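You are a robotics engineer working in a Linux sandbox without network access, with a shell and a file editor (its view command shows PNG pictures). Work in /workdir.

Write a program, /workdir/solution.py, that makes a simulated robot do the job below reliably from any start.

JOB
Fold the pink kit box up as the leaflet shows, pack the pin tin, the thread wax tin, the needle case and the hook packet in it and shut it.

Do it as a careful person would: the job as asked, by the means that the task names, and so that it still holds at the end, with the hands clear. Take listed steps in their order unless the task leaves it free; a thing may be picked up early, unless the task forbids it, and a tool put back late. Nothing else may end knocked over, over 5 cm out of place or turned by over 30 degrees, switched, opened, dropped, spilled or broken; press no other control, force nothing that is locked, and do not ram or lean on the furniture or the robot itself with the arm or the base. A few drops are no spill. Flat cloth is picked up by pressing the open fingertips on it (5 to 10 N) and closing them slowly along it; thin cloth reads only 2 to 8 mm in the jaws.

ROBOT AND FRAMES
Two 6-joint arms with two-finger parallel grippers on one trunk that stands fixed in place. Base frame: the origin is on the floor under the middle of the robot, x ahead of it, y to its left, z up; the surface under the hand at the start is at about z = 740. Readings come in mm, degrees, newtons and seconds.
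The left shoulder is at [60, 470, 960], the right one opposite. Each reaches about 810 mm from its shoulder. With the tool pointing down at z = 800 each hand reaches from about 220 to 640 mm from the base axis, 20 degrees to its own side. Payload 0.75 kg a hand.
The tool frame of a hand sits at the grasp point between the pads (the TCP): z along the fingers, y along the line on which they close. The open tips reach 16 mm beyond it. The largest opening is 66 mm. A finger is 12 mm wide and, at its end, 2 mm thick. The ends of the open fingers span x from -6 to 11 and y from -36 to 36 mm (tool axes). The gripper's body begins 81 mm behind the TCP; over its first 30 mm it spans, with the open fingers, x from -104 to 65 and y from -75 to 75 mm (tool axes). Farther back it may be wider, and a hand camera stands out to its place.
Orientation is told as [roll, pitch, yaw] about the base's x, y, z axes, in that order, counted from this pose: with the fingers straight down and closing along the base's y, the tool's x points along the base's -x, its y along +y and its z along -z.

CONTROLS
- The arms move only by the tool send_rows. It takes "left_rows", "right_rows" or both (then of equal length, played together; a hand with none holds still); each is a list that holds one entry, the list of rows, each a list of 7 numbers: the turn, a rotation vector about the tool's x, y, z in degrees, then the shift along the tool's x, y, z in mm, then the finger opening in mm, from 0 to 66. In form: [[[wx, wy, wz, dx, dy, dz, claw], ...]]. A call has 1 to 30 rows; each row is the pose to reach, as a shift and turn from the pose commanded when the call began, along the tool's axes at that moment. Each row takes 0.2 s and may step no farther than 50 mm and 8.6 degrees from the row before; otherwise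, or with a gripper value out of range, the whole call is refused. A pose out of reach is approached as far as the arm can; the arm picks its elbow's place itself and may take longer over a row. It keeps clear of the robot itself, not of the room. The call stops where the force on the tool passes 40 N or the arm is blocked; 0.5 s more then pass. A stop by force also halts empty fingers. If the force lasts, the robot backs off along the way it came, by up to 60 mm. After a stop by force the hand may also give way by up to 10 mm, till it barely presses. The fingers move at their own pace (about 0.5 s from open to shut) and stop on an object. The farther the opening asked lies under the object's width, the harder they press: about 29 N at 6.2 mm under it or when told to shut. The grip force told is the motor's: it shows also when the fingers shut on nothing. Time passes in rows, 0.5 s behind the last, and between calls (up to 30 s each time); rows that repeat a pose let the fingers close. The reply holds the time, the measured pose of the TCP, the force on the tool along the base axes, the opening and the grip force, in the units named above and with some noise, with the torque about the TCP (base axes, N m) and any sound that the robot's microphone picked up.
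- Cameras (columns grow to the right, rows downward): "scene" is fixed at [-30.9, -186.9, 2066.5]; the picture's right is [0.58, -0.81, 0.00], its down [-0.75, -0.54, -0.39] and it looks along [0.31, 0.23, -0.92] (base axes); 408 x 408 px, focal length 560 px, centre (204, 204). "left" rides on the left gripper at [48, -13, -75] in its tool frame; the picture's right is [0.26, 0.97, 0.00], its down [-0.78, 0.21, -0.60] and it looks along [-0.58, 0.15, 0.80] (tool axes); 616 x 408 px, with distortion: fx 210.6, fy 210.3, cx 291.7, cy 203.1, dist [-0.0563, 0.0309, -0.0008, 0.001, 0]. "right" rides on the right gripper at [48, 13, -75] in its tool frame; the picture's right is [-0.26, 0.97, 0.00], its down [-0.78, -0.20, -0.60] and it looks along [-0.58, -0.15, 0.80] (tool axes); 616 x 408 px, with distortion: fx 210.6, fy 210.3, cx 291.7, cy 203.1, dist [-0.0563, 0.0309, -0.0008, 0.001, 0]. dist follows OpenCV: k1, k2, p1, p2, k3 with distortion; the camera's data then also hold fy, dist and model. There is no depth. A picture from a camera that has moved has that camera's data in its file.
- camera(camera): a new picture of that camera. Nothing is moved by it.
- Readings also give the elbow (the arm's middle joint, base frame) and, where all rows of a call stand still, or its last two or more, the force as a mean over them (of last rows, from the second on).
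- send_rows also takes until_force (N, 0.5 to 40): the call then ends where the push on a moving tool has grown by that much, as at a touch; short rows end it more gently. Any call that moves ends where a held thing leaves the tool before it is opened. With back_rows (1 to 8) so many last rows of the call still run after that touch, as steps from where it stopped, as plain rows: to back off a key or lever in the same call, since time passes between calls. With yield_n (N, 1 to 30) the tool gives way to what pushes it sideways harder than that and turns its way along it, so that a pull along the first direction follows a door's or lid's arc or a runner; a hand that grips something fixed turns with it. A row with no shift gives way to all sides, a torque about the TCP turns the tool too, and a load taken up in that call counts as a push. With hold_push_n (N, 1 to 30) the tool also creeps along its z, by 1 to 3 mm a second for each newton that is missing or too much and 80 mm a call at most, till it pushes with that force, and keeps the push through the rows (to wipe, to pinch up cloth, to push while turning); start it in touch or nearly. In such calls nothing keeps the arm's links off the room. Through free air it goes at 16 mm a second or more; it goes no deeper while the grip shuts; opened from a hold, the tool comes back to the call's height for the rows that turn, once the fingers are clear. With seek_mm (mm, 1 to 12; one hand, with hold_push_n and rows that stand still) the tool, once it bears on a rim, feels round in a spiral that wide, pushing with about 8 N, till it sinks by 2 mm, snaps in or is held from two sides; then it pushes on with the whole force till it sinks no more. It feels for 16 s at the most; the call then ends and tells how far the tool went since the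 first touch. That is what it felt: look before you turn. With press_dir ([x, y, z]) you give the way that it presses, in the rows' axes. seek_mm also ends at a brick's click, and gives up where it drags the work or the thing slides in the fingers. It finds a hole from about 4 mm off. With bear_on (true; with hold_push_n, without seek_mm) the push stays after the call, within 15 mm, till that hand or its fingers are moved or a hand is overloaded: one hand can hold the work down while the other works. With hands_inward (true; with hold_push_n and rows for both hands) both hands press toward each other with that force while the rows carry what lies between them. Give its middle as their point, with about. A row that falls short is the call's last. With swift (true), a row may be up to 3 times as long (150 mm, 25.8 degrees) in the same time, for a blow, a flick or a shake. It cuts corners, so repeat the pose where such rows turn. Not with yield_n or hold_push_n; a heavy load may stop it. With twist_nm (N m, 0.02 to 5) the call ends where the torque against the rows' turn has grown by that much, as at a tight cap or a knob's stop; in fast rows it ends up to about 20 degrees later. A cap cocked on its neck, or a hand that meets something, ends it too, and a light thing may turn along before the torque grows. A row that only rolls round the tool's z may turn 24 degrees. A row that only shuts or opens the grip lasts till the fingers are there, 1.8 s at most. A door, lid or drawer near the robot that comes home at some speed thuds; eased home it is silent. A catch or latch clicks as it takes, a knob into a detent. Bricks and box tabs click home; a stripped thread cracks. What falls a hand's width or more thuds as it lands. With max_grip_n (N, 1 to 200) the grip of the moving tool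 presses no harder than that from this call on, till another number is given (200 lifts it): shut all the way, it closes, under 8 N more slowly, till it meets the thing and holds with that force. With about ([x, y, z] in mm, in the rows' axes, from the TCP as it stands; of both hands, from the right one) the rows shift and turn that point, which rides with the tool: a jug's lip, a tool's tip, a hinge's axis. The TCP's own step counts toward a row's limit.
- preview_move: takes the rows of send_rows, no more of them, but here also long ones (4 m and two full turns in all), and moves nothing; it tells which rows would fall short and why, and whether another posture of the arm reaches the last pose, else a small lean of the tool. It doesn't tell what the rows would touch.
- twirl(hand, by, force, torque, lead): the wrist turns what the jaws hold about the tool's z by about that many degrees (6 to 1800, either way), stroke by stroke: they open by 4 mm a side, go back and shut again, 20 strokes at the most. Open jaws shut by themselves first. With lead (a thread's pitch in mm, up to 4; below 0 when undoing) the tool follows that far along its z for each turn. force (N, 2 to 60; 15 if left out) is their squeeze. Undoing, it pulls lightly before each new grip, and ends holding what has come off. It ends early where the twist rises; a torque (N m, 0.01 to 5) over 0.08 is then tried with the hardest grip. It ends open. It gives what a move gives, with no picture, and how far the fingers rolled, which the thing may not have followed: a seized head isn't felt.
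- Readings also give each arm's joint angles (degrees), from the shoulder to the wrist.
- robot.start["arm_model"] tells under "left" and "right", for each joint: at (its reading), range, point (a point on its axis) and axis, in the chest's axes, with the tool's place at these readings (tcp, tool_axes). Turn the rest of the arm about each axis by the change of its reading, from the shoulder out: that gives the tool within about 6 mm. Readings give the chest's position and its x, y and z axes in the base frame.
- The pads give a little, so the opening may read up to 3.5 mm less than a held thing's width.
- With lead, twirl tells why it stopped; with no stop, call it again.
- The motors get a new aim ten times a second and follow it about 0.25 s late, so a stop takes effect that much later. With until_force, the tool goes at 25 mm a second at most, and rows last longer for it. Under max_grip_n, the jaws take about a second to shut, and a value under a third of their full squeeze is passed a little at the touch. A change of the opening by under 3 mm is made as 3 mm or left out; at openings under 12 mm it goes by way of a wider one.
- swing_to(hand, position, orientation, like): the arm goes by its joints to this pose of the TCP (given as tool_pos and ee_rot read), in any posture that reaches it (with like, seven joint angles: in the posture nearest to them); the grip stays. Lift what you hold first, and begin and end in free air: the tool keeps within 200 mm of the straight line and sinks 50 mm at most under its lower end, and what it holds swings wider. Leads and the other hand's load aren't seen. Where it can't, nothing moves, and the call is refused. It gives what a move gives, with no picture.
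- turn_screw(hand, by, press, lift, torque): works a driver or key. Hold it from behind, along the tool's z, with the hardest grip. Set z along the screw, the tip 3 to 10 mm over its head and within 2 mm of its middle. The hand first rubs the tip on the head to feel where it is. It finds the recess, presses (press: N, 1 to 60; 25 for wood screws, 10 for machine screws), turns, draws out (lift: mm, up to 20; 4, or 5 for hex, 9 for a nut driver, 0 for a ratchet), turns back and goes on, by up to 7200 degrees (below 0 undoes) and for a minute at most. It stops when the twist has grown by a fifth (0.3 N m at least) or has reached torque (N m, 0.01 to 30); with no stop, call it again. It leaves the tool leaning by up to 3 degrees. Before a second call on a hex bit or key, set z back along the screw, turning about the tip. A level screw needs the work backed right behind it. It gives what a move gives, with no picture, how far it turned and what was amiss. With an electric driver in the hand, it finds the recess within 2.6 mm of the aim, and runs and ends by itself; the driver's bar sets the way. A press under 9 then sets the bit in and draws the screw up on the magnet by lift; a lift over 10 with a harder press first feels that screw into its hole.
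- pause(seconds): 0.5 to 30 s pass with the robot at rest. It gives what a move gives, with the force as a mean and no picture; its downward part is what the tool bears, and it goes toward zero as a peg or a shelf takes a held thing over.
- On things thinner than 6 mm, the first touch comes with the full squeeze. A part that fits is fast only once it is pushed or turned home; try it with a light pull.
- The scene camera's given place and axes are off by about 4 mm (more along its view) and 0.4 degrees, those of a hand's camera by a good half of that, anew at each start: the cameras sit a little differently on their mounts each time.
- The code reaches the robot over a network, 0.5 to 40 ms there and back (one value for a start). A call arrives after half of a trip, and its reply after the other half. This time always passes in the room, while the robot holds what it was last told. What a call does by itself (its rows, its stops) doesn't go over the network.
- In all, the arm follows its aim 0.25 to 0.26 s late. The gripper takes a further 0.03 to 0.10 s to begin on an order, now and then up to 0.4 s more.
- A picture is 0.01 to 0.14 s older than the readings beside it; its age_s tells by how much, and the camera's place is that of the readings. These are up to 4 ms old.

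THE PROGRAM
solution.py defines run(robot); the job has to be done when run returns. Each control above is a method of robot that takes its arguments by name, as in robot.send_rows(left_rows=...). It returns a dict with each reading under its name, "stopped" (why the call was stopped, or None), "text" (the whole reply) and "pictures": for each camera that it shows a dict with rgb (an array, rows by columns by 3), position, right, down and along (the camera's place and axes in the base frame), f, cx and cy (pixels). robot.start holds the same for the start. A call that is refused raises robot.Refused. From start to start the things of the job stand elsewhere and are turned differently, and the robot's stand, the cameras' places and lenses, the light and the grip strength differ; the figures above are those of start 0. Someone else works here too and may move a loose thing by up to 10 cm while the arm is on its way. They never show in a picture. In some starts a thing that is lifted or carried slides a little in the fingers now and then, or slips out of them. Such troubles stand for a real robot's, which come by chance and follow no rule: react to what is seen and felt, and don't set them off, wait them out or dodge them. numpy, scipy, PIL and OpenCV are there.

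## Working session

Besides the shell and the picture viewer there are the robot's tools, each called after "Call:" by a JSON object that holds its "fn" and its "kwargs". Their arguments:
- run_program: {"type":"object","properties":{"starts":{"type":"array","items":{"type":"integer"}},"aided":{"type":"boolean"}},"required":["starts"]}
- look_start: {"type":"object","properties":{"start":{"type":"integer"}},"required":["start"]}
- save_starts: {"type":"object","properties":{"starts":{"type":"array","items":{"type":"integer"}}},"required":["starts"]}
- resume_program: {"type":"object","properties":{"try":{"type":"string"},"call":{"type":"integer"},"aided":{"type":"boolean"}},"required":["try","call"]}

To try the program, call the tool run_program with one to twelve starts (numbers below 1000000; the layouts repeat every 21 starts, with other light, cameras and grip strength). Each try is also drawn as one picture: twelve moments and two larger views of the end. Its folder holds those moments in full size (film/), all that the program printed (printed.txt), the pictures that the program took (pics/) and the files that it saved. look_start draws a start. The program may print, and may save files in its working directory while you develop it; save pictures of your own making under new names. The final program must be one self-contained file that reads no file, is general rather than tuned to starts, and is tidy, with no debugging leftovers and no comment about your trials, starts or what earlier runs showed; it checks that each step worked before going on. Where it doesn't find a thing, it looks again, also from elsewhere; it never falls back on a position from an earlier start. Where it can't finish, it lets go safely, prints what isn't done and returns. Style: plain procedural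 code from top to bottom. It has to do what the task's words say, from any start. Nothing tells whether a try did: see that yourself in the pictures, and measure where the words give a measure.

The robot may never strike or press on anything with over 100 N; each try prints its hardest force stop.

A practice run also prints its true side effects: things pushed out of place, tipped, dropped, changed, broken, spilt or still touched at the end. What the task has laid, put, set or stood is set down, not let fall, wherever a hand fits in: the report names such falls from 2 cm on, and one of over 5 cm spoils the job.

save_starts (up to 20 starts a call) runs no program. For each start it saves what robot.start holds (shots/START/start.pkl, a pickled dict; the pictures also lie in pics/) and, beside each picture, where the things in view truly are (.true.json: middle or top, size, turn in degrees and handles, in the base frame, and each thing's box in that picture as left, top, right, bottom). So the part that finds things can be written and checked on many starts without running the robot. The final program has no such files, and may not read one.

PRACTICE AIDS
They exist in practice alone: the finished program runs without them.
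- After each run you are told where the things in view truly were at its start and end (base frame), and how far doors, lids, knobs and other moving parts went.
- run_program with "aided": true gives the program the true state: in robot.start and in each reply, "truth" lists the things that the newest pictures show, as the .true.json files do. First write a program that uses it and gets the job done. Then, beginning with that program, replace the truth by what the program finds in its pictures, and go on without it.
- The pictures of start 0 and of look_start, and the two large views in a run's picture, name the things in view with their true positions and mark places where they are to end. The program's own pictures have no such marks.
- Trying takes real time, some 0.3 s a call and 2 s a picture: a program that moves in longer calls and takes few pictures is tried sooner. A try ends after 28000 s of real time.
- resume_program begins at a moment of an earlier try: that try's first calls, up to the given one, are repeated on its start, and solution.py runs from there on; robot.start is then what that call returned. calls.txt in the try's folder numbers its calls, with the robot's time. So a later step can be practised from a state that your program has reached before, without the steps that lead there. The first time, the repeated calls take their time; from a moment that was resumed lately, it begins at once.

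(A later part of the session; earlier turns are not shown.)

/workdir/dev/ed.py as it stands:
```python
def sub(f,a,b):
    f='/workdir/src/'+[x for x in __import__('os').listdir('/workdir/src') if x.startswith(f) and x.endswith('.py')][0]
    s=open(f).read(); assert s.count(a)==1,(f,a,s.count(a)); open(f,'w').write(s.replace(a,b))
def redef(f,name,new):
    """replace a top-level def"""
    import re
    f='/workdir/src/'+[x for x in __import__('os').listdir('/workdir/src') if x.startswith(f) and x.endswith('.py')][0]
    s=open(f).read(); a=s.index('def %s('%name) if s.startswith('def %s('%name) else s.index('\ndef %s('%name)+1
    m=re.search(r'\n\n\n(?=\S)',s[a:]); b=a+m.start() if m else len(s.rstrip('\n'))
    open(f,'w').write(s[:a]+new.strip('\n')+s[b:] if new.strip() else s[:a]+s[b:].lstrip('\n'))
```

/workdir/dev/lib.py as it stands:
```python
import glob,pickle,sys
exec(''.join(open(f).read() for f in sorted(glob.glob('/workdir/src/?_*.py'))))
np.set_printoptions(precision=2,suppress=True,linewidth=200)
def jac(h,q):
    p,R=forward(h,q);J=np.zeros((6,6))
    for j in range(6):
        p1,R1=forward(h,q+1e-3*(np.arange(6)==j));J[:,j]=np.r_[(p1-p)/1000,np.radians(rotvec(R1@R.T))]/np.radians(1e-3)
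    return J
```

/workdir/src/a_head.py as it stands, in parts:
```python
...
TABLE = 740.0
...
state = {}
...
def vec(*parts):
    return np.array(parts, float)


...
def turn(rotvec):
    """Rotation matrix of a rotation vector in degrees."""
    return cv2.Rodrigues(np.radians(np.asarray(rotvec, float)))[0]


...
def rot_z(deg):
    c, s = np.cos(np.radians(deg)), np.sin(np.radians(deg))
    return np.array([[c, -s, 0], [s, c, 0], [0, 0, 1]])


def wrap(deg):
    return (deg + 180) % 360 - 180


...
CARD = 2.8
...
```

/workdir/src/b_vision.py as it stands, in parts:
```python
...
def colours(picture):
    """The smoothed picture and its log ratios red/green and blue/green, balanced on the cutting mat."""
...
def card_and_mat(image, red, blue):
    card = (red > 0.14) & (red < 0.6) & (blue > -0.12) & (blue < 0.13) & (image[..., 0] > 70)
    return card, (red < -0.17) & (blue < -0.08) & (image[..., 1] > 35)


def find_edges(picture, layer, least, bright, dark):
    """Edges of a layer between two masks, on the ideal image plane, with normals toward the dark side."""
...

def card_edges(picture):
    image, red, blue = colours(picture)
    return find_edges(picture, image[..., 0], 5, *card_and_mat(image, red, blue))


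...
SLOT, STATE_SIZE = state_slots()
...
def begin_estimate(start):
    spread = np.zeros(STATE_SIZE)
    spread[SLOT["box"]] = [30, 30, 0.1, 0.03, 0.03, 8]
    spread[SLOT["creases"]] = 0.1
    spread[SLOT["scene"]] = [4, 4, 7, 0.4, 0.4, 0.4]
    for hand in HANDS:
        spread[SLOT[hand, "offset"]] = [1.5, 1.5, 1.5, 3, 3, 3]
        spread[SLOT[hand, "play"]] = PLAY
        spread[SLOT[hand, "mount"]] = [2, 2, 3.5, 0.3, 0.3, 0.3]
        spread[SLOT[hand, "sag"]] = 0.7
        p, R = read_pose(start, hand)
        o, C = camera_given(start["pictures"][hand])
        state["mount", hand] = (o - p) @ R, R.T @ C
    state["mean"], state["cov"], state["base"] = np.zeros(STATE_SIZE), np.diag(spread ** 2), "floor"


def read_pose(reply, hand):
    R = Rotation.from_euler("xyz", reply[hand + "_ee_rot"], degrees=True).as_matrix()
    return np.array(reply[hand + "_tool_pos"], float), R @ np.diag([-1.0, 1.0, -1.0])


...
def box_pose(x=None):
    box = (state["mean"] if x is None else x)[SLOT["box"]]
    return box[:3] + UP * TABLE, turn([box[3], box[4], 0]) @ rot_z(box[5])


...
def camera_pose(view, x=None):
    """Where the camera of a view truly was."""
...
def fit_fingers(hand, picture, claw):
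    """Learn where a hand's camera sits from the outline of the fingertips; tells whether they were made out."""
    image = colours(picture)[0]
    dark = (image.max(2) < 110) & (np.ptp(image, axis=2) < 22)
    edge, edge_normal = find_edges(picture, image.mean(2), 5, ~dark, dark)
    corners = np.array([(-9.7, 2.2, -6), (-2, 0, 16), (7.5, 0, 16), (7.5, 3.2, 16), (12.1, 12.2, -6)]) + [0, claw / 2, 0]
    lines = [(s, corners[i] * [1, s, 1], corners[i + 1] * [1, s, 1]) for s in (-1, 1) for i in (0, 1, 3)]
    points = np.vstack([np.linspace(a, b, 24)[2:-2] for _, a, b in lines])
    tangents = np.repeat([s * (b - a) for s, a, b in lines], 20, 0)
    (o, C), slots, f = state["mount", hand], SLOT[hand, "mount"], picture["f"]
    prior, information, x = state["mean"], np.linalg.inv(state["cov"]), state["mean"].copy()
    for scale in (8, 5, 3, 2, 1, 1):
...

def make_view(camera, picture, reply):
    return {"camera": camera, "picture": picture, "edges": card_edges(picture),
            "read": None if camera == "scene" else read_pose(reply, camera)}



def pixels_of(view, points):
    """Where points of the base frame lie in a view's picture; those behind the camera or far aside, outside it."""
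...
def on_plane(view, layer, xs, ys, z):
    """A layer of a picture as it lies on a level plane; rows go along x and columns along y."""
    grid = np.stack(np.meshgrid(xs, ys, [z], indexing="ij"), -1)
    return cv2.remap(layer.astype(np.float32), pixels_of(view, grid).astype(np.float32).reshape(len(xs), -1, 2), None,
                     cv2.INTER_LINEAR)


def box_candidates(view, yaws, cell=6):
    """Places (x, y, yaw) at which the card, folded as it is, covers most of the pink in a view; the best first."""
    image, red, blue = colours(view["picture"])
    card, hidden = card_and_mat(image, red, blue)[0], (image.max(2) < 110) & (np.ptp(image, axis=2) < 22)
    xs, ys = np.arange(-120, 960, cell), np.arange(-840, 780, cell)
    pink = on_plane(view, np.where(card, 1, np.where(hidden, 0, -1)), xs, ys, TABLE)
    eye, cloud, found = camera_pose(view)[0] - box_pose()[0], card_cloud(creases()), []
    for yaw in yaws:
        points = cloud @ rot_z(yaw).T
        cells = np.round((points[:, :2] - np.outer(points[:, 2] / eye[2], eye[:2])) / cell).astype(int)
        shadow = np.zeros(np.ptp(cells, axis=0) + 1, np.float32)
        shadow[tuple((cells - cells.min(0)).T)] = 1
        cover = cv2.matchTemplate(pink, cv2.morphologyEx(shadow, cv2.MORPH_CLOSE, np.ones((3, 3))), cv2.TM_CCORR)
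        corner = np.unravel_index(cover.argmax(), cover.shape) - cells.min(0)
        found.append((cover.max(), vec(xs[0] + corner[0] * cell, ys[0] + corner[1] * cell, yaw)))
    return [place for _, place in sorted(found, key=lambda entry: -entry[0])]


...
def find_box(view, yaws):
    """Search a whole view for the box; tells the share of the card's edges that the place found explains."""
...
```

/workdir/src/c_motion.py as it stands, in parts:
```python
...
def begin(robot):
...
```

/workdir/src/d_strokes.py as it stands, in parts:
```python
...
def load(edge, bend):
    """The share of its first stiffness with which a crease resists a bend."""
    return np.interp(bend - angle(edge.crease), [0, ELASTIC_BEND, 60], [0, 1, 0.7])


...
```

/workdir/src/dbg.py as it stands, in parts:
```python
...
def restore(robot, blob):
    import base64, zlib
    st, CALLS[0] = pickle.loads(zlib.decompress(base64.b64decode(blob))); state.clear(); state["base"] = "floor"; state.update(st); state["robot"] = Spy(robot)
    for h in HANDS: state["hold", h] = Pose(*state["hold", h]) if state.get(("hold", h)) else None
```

View /workdir/view/a.png

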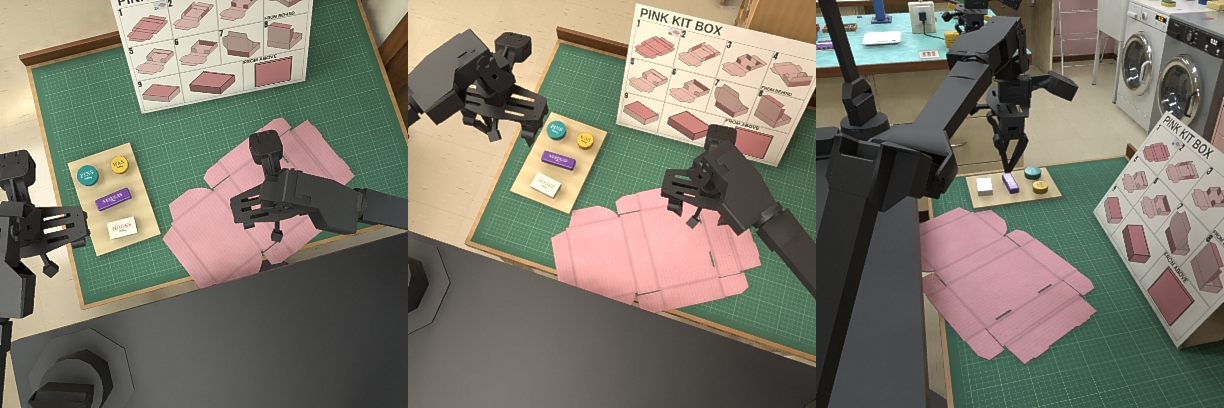

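```bash
cd /workdir; cat >> src/b_vision.py <<'E'


# ---------------------------------------------------------------- the notions
# Each is known by its colour and outline; its place is the middle of its foot and its turn.

Thing = namedtuple("Thing", "length width height red blue brightness")
BOARD = "notions board"
THINGS = {
    BOARD: Thing(240, 160, 8, (-0.06, 0.16), (-0.42, -0.19), 70),
    "pin tin": Thing(50, 50, 18, (-2, -0.36), (-0.12, 0.2), 50),
    "thread wax tin": Thing(44, 44, 18, (-0.08, 0.26), (-2, -0.56), 60),
    "needle case": Thing(85, 28, 18, (0.02, 0.7), (0.2, 2), 25),
    "hook packet": Thing(65, 40, 18, (-0.1, 0.17), (-0.19, 0.1), 125)}
NOTIONS = list(THINGS)[1:]


def footprint(name, yaw):
    length, width = THINGS[name][:2]
    if length == width:
        return np.array([(rot_z(deg) @ vec(length / 2, 0, 0))[:2] for deg in range(0, 360, 10)])
    return np.array([(1, 1), (-1, 1), (-1, -1), (1, -1)]) * [length / 2, width / 2] @ rot_z(yaw)[:2, :2].T


def lies_within(point, centre, yaw, length, width):
    return (abs((point - centre) @ rot_z(yaw))[:2] < [length / 2, width / 2]).all()


def support_at(point):
    """The height of what a thing stands on."""
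    if lies_within(point, box_pose()[0], state["mean"][SLOT["box"][5]], 193, 143):
        return TABLE + CARD
    on_board = BOARD in state["things"] and lies_within(point, *state["things"][BOARD], *THINGS[BOARD][:2])
    return TABLE + THINGS[BOARD].height * on_board


def match_thing(view, name, near, reach, yaws, cell):
    """How well (up to 2) a thing's top stands out at its best place within reach of a point, and that place."""
    thing, (image, red, blue) = THINGS[name], view["colours"]
    own = ((thing.red[0] < red) & (red < thing.red[1]) & (thing.blue[0] < blue) & (blue < thing.blue[1])
           & (image[..., 1] > thing.brightness))
    half = int((np.hypot(thing.length, thing.width) / 2 + 26) / cell)
    xs, ys = (near[i] + cell * np.arange(-(reach[i] // cell) - half, reach[i] // cell + half + 1) for i in (0, 1))
    layer = on_plane(view, np.where(own, 1, np.where(robot_parts(image), 0, -1)), xs, ys, near[2] + thing.height)
    layer = cv2.morphologyEx(layer, cv2.MORPH_CLOSE, np.ones((9 // cell,) * 2))
    eye, found = camera_pose(view)[0] - near, []

    def filled(points):
        hull = cv2.convexHull(np.round((points[:, ::-1] / cell + half) * 16).astype(np.int32))
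        return cv2.fillConvexPoly(np.zeros((2 * half + 1,) * 2, np.float32), hull, 1, shift=4)

    for yaw in yaws if thing.length > thing.width else [0]:
        outline = footprint(name, yaw)
        top, whole = filled(outline), filled(np.vstack([outline, outline + eye[:2] * thing.height / eye[2]]))
        ring = cv2.dilate(whole, np.ones((1 + 2 * (7 // cell),) * 2)) - whole
        score = cv2.matchTemplate(layer, top / top.sum() - ring / ring.sum(), cv2.TM_CCORR)
        i, j = np.unravel_index(score.argmax(), score.shape)
        found.append((score[i, j], vec(xs[i + half], ys[j + half], near[2]), yaw))
    return max(found, key=lambda entry: entry[0])


def find_thing(view, name):
    """Search the table in a view for a thing, and note its place; tells whether it was seen."""
    _, point, yaw = match_thing(view, name, vec(410, 0, TABLE + 4), (225, 450), range(0, 180, 6), 3)
    point[2] = TABLE if name == BOARD else support_at(point)
    score, point, yaw = match_thing(view, name, point, (14, 14), yaw + np.arange(-7.5, 8, 1.5), 1)
    view["score", name] = score
    if score > 1.15:
        state["things"][name] = point, yaw
    return score > 1.15


def thing_cloud(name):
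    """Points that cover a thing's top."""
    point, yaw = state["things"][name]
    outline = footprint(name, yaw)
    rim = np.vstack([np.linspace(a, b, 2 + int(np.linalg.norm(b - a) / 6)) for a, b in zip(outline, np.roll(outline, 1, 0))])
    points = np.vstack([rim * share for share in np.linspace(1, 0.2, 5)])
    return np.c_[points, np.full(len(points), THINGS[name].height)] + point
E
python3 - <<'E'
exec(open('/workdir/dev/ed.py').read())
redef('b_','card_edges','''
def robot_parts(image):
    return (image.max(2) < 110) & (np.ptp(image, axis=2) < 22)
''')
redef('b_','make_view','''
def make_view(camera, picture, reply):
    layers = colours(picture)
    return {"camera": camera, "picture": picture, "colours": layers,
            "edges": find_edges(picture, layers[0][..., 0], 5, *card_and_mat(*layers)),
            "read": None if camera == "scene" else read_pose(reply, camera)}
''')
sub('b_','    dark = (image.max(2) < 110) & (np.ptp(image, axis=2) < 22)','    dark = robot_parts(image)')
sub('b_','''    image, red, blue = colours(view["picture"])
    card, hidden = card_and_mat(image, red, blue)[0], (image.max(2) < 110) & (np.ptp(image, axis=2) < 22)''','''    card, hidden = card_and_mat(*view["colours"])[0], robot_parts(view["colours"][0])''')
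sub('b_','''state["base"] = np.zeros(STATE_SIZE), np.diag(spread ** 2), "floor"''','''state["base"] = np.zeros(STATE_SIZE), np.diag(spread ** 2), "floor"
    state["things"] = {}''')
sub('dbg','state["base"] = "floor";','state["base"] = "floor"; state["things"] = {};')
E
cat > /tmp/t.py <<'E'
exec(open('/workdir/dev/lib.py').read())
import json,time
class Rb: pass
for n in range(20):
    r=Rb(); r.start=pickle.load(open(f'/workdir/shots/{n}/start.pkl','rb')); begin(r); t0=time.time()
    t={}
    for cam in('scene','left'): t.update({x['name']:x for x in json.load(open(glob.glob(f'/workdir/shots/{n}/pics/*{cam}.true.json')[0]))['things']})
    v=make_view('scene',r.start['pictures']['scene'],r.start); sh=find_box(v,range(0,360,6)); e=state['mean'][SLOT['box']][[0,1,5]]; tb=t['pink kit box']; t1=time.time()
    out=f"{n} box {sh:.2f} {np.round(e[:2]-tb['centre'][:2]).astype(int)} {wrap(e[2]-tb['yaw']):.0f} ({tb['centre'][0]:.0f},{tb['centre'][1]:.0f},{tb['yaw']:.0f})|"
    for k in THINGS:
        ok=find_thing(v,k); out+=f" {v['score',k]:.2f}"
        if ok and k in t: out+=f"({np.linalg.norm(state['things'][k][0][:2]-t[k]['centre'][:2]):.0f}"+(f",{wrap(2*(state['things'][k][1]-t[k]['yaw']))/2:.0f})" if k in NOTIONS[2:] else ")")
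    if BOARD in state['things']: out+=f" edge {thing_cloud(BOARD)[:,1].min():.0f}"
    print(out,f'{t1-t0:.1f} {time.time()-t1:.1f}s')
E
python3 /tmp/t.py
```

```text
0 box 1.00 [5 4] -0 (385,-100,22)| 1.20(6) 1.48(3) 1.80(2) 1.77(3,-1) 1.90(8,2) edge 211 0.5 0.5s
1 box 0.98 [0 1] 0 (359,-128,3)| 1.20 1.69(5) 1.84(4) 1.76(4,-0) 1.90(2,-0) edge 184 0.3 0.5s
2 box 1.00 [4 1] 0 (396,-115,-163)| 1.15 1.60(6) 1.90(5) 1.29(4,1) 1.90(6,-0) 0.3 0.5s
3 box 0.99 [-3  8] 0 (457,-120,-1)| 1.38(8) 1.77(8) 1.88(9) 1.80(8,-1) 1.92(9,0) edge 194 0.3 0.5s
4 box 0.99 [-4 -6] 0 (392,-108,-177)| 0.95 1.41(11) 1.65(11) 1.81(8,0) 1.91(2,0) 0.3 0.5s
5 box 0.99 [-5  0] 0 (356,-58,23)| 1.32 1.76(9) 1.86(8) 1.77(9,1) 1.82(6,-0) edge 241 0.3 0.5s
6 box 1.00 [-1  4] -0 (346,-118,162)| 0.95 1.73(4) 1.87(4) 1.61(4,2) 1.14 0.3 0.5s
7 box 0.98 [-5 -3] -0 (377,-102,12)| 1.36(3) 1.81(6) 1.86(6) 1.84(6,-2) 1.91(2,-0) edge 197 0.3 0.5s
8 box 0.99 [ 4 -9] -0 (436,-94,-12)| 1.08 1.58(11) 1.90(11) 1.80(10,-0) 1.91(10,-0) 0.3 0.5s
9 box 1.00 [-1 12] -0 (448,-71,0)| 1.24(11) 0.81 1.88(12) 1.77(10,2) 1.91(11,2) edge 256 0.3 0.5s
10 box 0.99 [-1 -8] 0 (377,-125,-6)| 1.07 1.82(9) 1.90(10) 1.36(8,0) 1.17(273,-1) 0.3 0.5s
11 box 0.99 [ -1 -16] 0 (360,-65,30)| 1.25 1.72(20) 1.88(21) 1.79(20,0) 1.55(17,0) edge 168 0.3 0.5s
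12 box 1.00 [ 2 -7] -0 (364,-96,25)| 1.07 1.78(9) 1.68(9) 0.88 1.79(14,-8) 0.3 0.5s
13 box 1.00 [ 1 -1] 0 (432,-75,12)| 1.29(2) 1.57(7) 1.79(6) 1.74(6,2) 1.91(2,0) edge 235 0.3 0.5s
14 box 1.00 [-8 -3] -0 (401,-65,-165)| 1.40 1.85(7) 1.94(6) 1.91(7,0) 1.94(5,0) edge 166 0.3 0.5s
15 box 0.98 [-1 -4] 0 (354,-61,23)| 1.15 1.81(3) 1.91(3) 1.63(5,-0) 1.89(3,-0) 0.3 0.5s
16 box 0.99 [11  4] 0 (392,-114,10)| 1.23(9) 1.24(7) 1.86(6) 1.78(7,0) 1.92(9,2) edge 180 0.3 0.5s
17 box 0.99 [ 4 -3] -0 (455,-78,5)| 0.92 1.49(6) 1.86(6) 0.66 1.61(7,-1) 0.3 0.5s
18 box 0.96 [-5  2] -0 (368,-98,-7)| 1.09 1.74(2) 1.88(1) 1.83(3,1) 1.80(2,-0) 0.3 0.6s
19 box 1.00 [ 9 -4] 0 (340,-52,26)| 1.03 0.78 0.92 0.69 1.68(19,8) 0.3 0.5s
```

```bash
cd /workdir; wc -l src/*.py dev/*.py; cp dev/e.py dev/e_closing_053.py; cat src/a_head.py
```

```text
   253 src/a_head.py
   377 src/b_vision.py
   240 src/c_motion.py
   335 src/d_strokes.py
    65 src/dbg.py
   268 src/e_steps.py
    47 src/g_close.py
    55 dev/base0.py
    29 dev/cal0.py
    38 dev/cal1.py
    42 dev/common.py
    77 dev/e.py
    10 dev/ed.py
    28 dev/kin.py
     8 dev/lib.py
     8 dev/mk.py
   106 dev/old_close.py
    12 dev/plan1.py
    15 dev/rect.py
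    14 dev/servo.py
    16 dev/shape.py
    10 dev/sheet.py
    20 dev/stiff.py
   101 dev/v0.py
  2174 total
"""Fold the pink kit box, pack the four notions in it and shut it."""
import re
from collections import namedtuple
from itertools import product

import cv2
import numpy as np
from scipy.ndimage import map_coordinates
from scipy.spatial import cKDTree
from scipy.spatial.distance import cdist
from scipy.spatial.transform import Rotation

TABLE = 740.0
HANDS = ("left", "right")
UP = np.array([0.0, 0.0, 1.0])
state = {}


class Trouble(Exception):
    """A step did not work and cannot be mended."""


class Mishap(Exception):
    """A stroke went wrong and may be tried again."""


# ---------------------------------------------------------------- geometry

def vec(*parts):
    return np.array(parts, float)


def unit(v):
    return np.asarray(v, float) / np.linalg.norm(v)


def turn(rotvec):
    """Rotation matrix of a rotation vector in degrees."""
    return cv2.Rodrigues(np.radians(np.asarray(rotvec, float)))[0]


def rotvec(R):
    return Rotation.from_matrix(R).as_rotvec(degrees=True)


def rot_y(deg):
    c, s = np.cos(np.radians(deg)), np.sin(np.radians(deg))
    return np.array([[c, 0, s], [0, 1, 0], [-s, 0, c]])


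def rot_z(deg):
    c, s = np.cos(np.radians(deg)), np.sin(np.radians(deg))
    return np.array([[c, -s, 0], [s, c, 0], [0, 0, 1]])


def wrap(deg):
    return (deg + 180) % 360 - 180


def tool_axes(along, closing):
    """Tool axes with the fingers along one direction, closing as near as may be along another."""
    z = unit(along)
    y = unit(closing - z * (z @ closing))
    return np.stack([np.cross(y, z), y, z], 1)


# ---------------------------------------------------------------- the arms

SIDE = {"left": 1, "right": -1}
UPPER_ARM, ELBOW_OFFSET, FOREARM, WRIST = 300.0, 59.55, 300.0, 199.7


def shoulder(hand):
    return vec(60, 470 * SIDE[hand], 960)


def forward(hand, q):
    """Pose of the TCP at the six joint angles q."""
    s = -SIDE[hand]
    upper = rot_z(s * q[0]) @ rot_y(q[1])
    fore = upper @ rot_y(q[2])
    R = fore @ rot_z(s * q[3]) @ rot_y(q[4]) @ rot_z(s * q[5])
    return shoulder(hand) + upper @ vec(ELBOW_OFFSET, 0, UPPER_ARM) + FOREARM * fore[:, 2] + WRIST * R[:, 2], R


def inverse(hand, p, R):
    """Joint angles for a pose of the TCP; beyond reach, those of the stretched arm."""
    s = -SIDE[hand]
    w = p - WRIST * R[:, 2] - shoulder(hand)
    upper, offset = np.hypot(UPPER_ARM, ELBOW_OFFSET), np.arctan2(ELBOW_OFFSET, UPPER_ARM)
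    bend = np.arccos(np.clip((w @ w - upper ** 2 - FOREARM ** 2) / (2 * upper * FOREARM), -1, 1))
    lift = np.arctan2(np.hypot(w[0], w[1]), w[2]) - np.arctan2(FOREARM * np.sin(bend), upper + FOREARM * np.cos(bend))
    waist, lift, elbow = np.degrees([np.arctan2(w[1], w[0]), lift - offset, bend + offset])
    M = (rot_z(waist) @ rot_y(lift + elbow)).T @ R
    roll, pitch, spin = np.degrees([np.arctan2(M[1, 2], M[0, 2]), np.arccos(np.clip(M[2, 2], -1, 1)),
                                    np.arctan2(M[2, 1], -M[2, 0])])
    return vec(s * waist, lift, elbow, s * roll, pitch, s * spin)


def joint_margin(hand, p, R):
    """Degrees by which a pose stays inside the joint ranges and away from the arm's singular postures."""
    q = inverse(hand, p, R)
    return min(68 - q[1], (q[2] - 42) / 2, 170 - q[2], 170 - abs(q[3]), q[4] - 10, 124 - q[4], 172 - abs(q[5]))


# ---------------------------------------------------------------- the hands

TIP = vec(2.8, 0, 16)


def fingertip(finger, claw):
    """Middle of a fingertip's inner edge in the tool frame; finger is +1 or -1, or 0 for the point between them."""
    return TIP + vec(0, finger * claw / 2, 0)


def finger_edges(finger, claw):
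    """Points along the four long edges of a finger, or of both."""
    tip = np.array([(-2, 0, 16), (7.5, 0, 16), (-2, 2.3, 16), (7.5, 2.3, 16)])
    root = np.array([(-23, 3, -44), (27, 3, -44), (-20, 27, -44), (22, 27, -44)])
    points = (tip + (root - tip) * np.linspace(0, 1, 61)[:, None, None]).reshape(-1, 3) + vec(0, claw / 2, 0)
    return np.vstack([points * [1, s, 1] for s in ([finger] if finger else [-1, 1])])


FINGER_BALLS = np.array([(2.8, 1.5, 12, 5), (2.8, 4, 0, 9), (8, 8, -15, 11), (-4, 8, -15, 11), (14, 14, -38, 16),
                         (-12, 14, -38, 16), (8, 15, -60, 18), (-8, 15, -60, 18)])
BODY_BALLS = np.array([(x, y, -82, 20) for x in (-10, 10) for y in (-62, -35, 0, 35, 62)] + [
    (-12, 0, -113, 33), (-55, 0, -120, 16), (-80, 0, -115, 30), (-100, 0, -112, 31), (50, 13, -79, 18),
    (50, -13, -79, 18), (0, 0, -150, 38), (0, 0, -195, 40)])
FINGERS = 2 * len(FINGER_BALLS)


def hand_balls(hand, p, R, claw):
    """Centres and radii of balls that cover the fingers (they come first), the gripper and the forearm."""
    finger = FINGER_BALLS + [0, claw / 2, 0, 0]
    balls = np.vstack([finger, finger * [1, -1, 1, 1], BODY_BALLS])
    q = inverse(hand, p, R)
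    forearm = rot_z(-SIDE[hand] * q[0]) @ rot_y(q[1] + q[2])[:, 2]
    return (np.vstack([balls[:, :3] @ R.T + p, p - WRIST * R[:, 2] - np.outer([50, 100, 150, 200], forearm)]),
            np.r_[balls[:, 3], 32, 32, 35, 35])


def gap_between(a, b):
    return (cdist(a[0], b[0]) - a[1][:, None] - b[1]).min()


# ---------------------------------------------------------------- the blank

CARD = 2.8


def both_halves(half):
    return half + [(-x, y) for x, y in half[::-1]]


def blank_panels():
    """Each panel's parent, a point of its crease, its direction from the crease and its outline, lying flat.

    The box frame has its origin under the middle of the floor and its y toward the lid."""
    panels = {
        "floor": (None, None, None, both_halves([(96.4, -71.6), (96.4, 71.6)])),
        "front": ("floor", (0, -71.6), (0, -1), both_halves([(96.4, -119.7), (96.4, -71.6)])),
        "rim": ("front", (0, -119.7), (0, -1), both_halves([(94.2, -126.4), (94.6, -119.7)])),
        "inner": ("rim", (0, -126.4), (0, -1), both_halves(
            [(36, -170.9), (37.7, -173.7), (69.8, -173.7), (71.5, -170.9), (91.4, -170.9), (94.2, -126.4)])),
        "back": ("floor", (0, 71.6), (0, 1), both_halves([(96.4, 71.6), (96.4, 119.7)])),
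        "lid": ("back", (0, 119.7), (0, 1), both_halves([(92, 119.7), (92, 252.7)])),
        "flap": ("lid", (0, 252.7), (0, 1), both_halves([(87.8, 252.7), (76.3, 292.2)]))}
    pairs = {
        "side": ("floor", (96.4, 0), (1, 0), [(96.4, -68.3), (144.4, -68.3), (144.4, 68.3), (96.4, 68.3)]),
        "front ear": ("side", (0, -68.3), (0, -1),
                      [(99.7, -126.6), (133, -126.6), (142.9, -106.7), (142.9, -68.3), (99.7, -68.3)]),
        "back ear": ("side", (0, 68.3), (0, 1),
                     [(99.7, 68.3), (142.9, 68.3), (142.9, 103.3), (133, 122.6), (99.7, 122.6)]),
        "wing": ("lid", (92, 0), (1, 0),
                 [(92, 124.3), (102, 127.5), (109.5, 132.7), (116, 140), (132.2, 171), (132.2, 229.6), (92, 245.8)])}
    for s in (-1, 1):
        for name, (parent, crease, way, outline) in pairs.items():
            panels[name, s] = ((parent, s) if parent in pairs else parent, (s * crease[0], crease[1]),
                               (s * way[0], way[1]), [(s * x, y) for x, y in outline][::s])
    return panels


PANELS = blank_panels()
NAMES = list(PANELS)
INDEX = {name: i for i, name in enumerate(NAMES)}


def blank_samples():
    """A map of the flat blank (half millimetres), and points with tangents along every panel's outline."""
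    layout = np.full((1000, 640), -1, np.int16)
    rows = []
    for i, name in enumerate(NAMES):
        outline = np.array(PANELS[name][3], float)
        cv2.fillPoly(layout, [np.round((outline + [160, 190]) * 32).astype(np.int32)], i, shift=4)
        for a, b in zip(outline, np.roll(outline, -1, 0)):
            n = max(1, int(np.linalg.norm(b - a) / 2))
            rows += [(i, *(a + (b - a) * (k + 0.5) / n), 0, *unit(b - a), 0) for k in range(n)]
    rows = np.array(rows)
    return layout, rows[:, 0].astype(int), rows[:, 1:4], rows[:, 4:7]


def carried_by(name):
    return [] if name == "floor" else [name] + carried_by(PANELS[name][0])


LAYOUT, EDGE_PANEL, EDGE_POINT, EDGE_TANGENT = blank_samples()
MOVED_BY = np.array([[crease in carried_by(name) for crease in NAMES] for name in NAMES], int)


def panel_frames(angles):
    """For each panel the turn and shift that take it from the flat blank to its place in the box frame.

    The panel that lies on the mat, the base, keeps its place."""
    R, t = np.zeros((len(NAMES), 3, 3)), np.zeros((len(NAMES), 3))
    R[0], t[0] = np.eye(3), UP * CARD / 2
    for i in range(1, len(NAMES)):
        parent, crease, way, _ = PANELS[NAMES[i]]
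        j, fold, c = INDEX[parent], turn(vec(way[1], -way[0], 0) * angles[i]), vec(*crease, 0)
        R[i], t[i] = R[j] @ fold, t[j] + R[j] @ (c - fold @ c)
    base = INDEX[state["base"]]
    return R[base].T @ R, (t - t[base]) @ R[base] + t[0]


def panel_at(x, y):
    """Number of the panel at points of the flat blank, or -1."""
    return LAYOUT[np.clip((y + 190) * 2 + 0.5, 0, 999).astype(int), np.clip((x + 160) * 2 + 0.5, 0, 639).astype(int)]


def cast(frames, origin, rays):
    """How far along each ray it first meets the card (inf where it does not)."""
    depth = np.full(len(rays), np.inf)
    for i, (R, t) in enumerate(zip(*frames)):
        o, d = (origin - t) @ R, rays @ R
        for face in (-CARD / 2, CARD / 2):
            k = (face - o[2]) / np.where(abs(d[:, 2]) < 1e-9, 1e-9, d[:, 2])
            hit = (panel_at(o[0] + k * d[:, 0], o[1] + k * d[:, 1]) == i) & (k > 0)
            depth = np.where(hit, np.minimum(depth, k), depth)
    return depth


def card_cloud(angles, without=()):
    """Points that cover the card, but for some panels, in the box frame."""
    x, y = (grid.ravel() for grid in np.meshgrid(np.arange(-144, 145, 6.0), np.arange(-170, 292, 6.0)))
    panel = np.r_[panel_at(x, y), EDGE_PANEL[::2]]
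    keep = ~np.isin(panel, [-1] + [INDEX[name] for name in without])
    R, t = panel_frames(angles)
    return np.einsum("nij,nj->ni", R[panel[keep]], np.vstack([np.c_[x, y, 0 * x], EDGE_POINT[::2]])[keep]) + t[panel[keep]]


def panel_point(angles, name, spot):
    """Where a spot of the flat blank lies in the box frame, and the axes of its panel."""
    R, t = (part[INDEX[name]] for part in panel_frames(angles))
    return R @ vec(*spot, 0) + t, R
```

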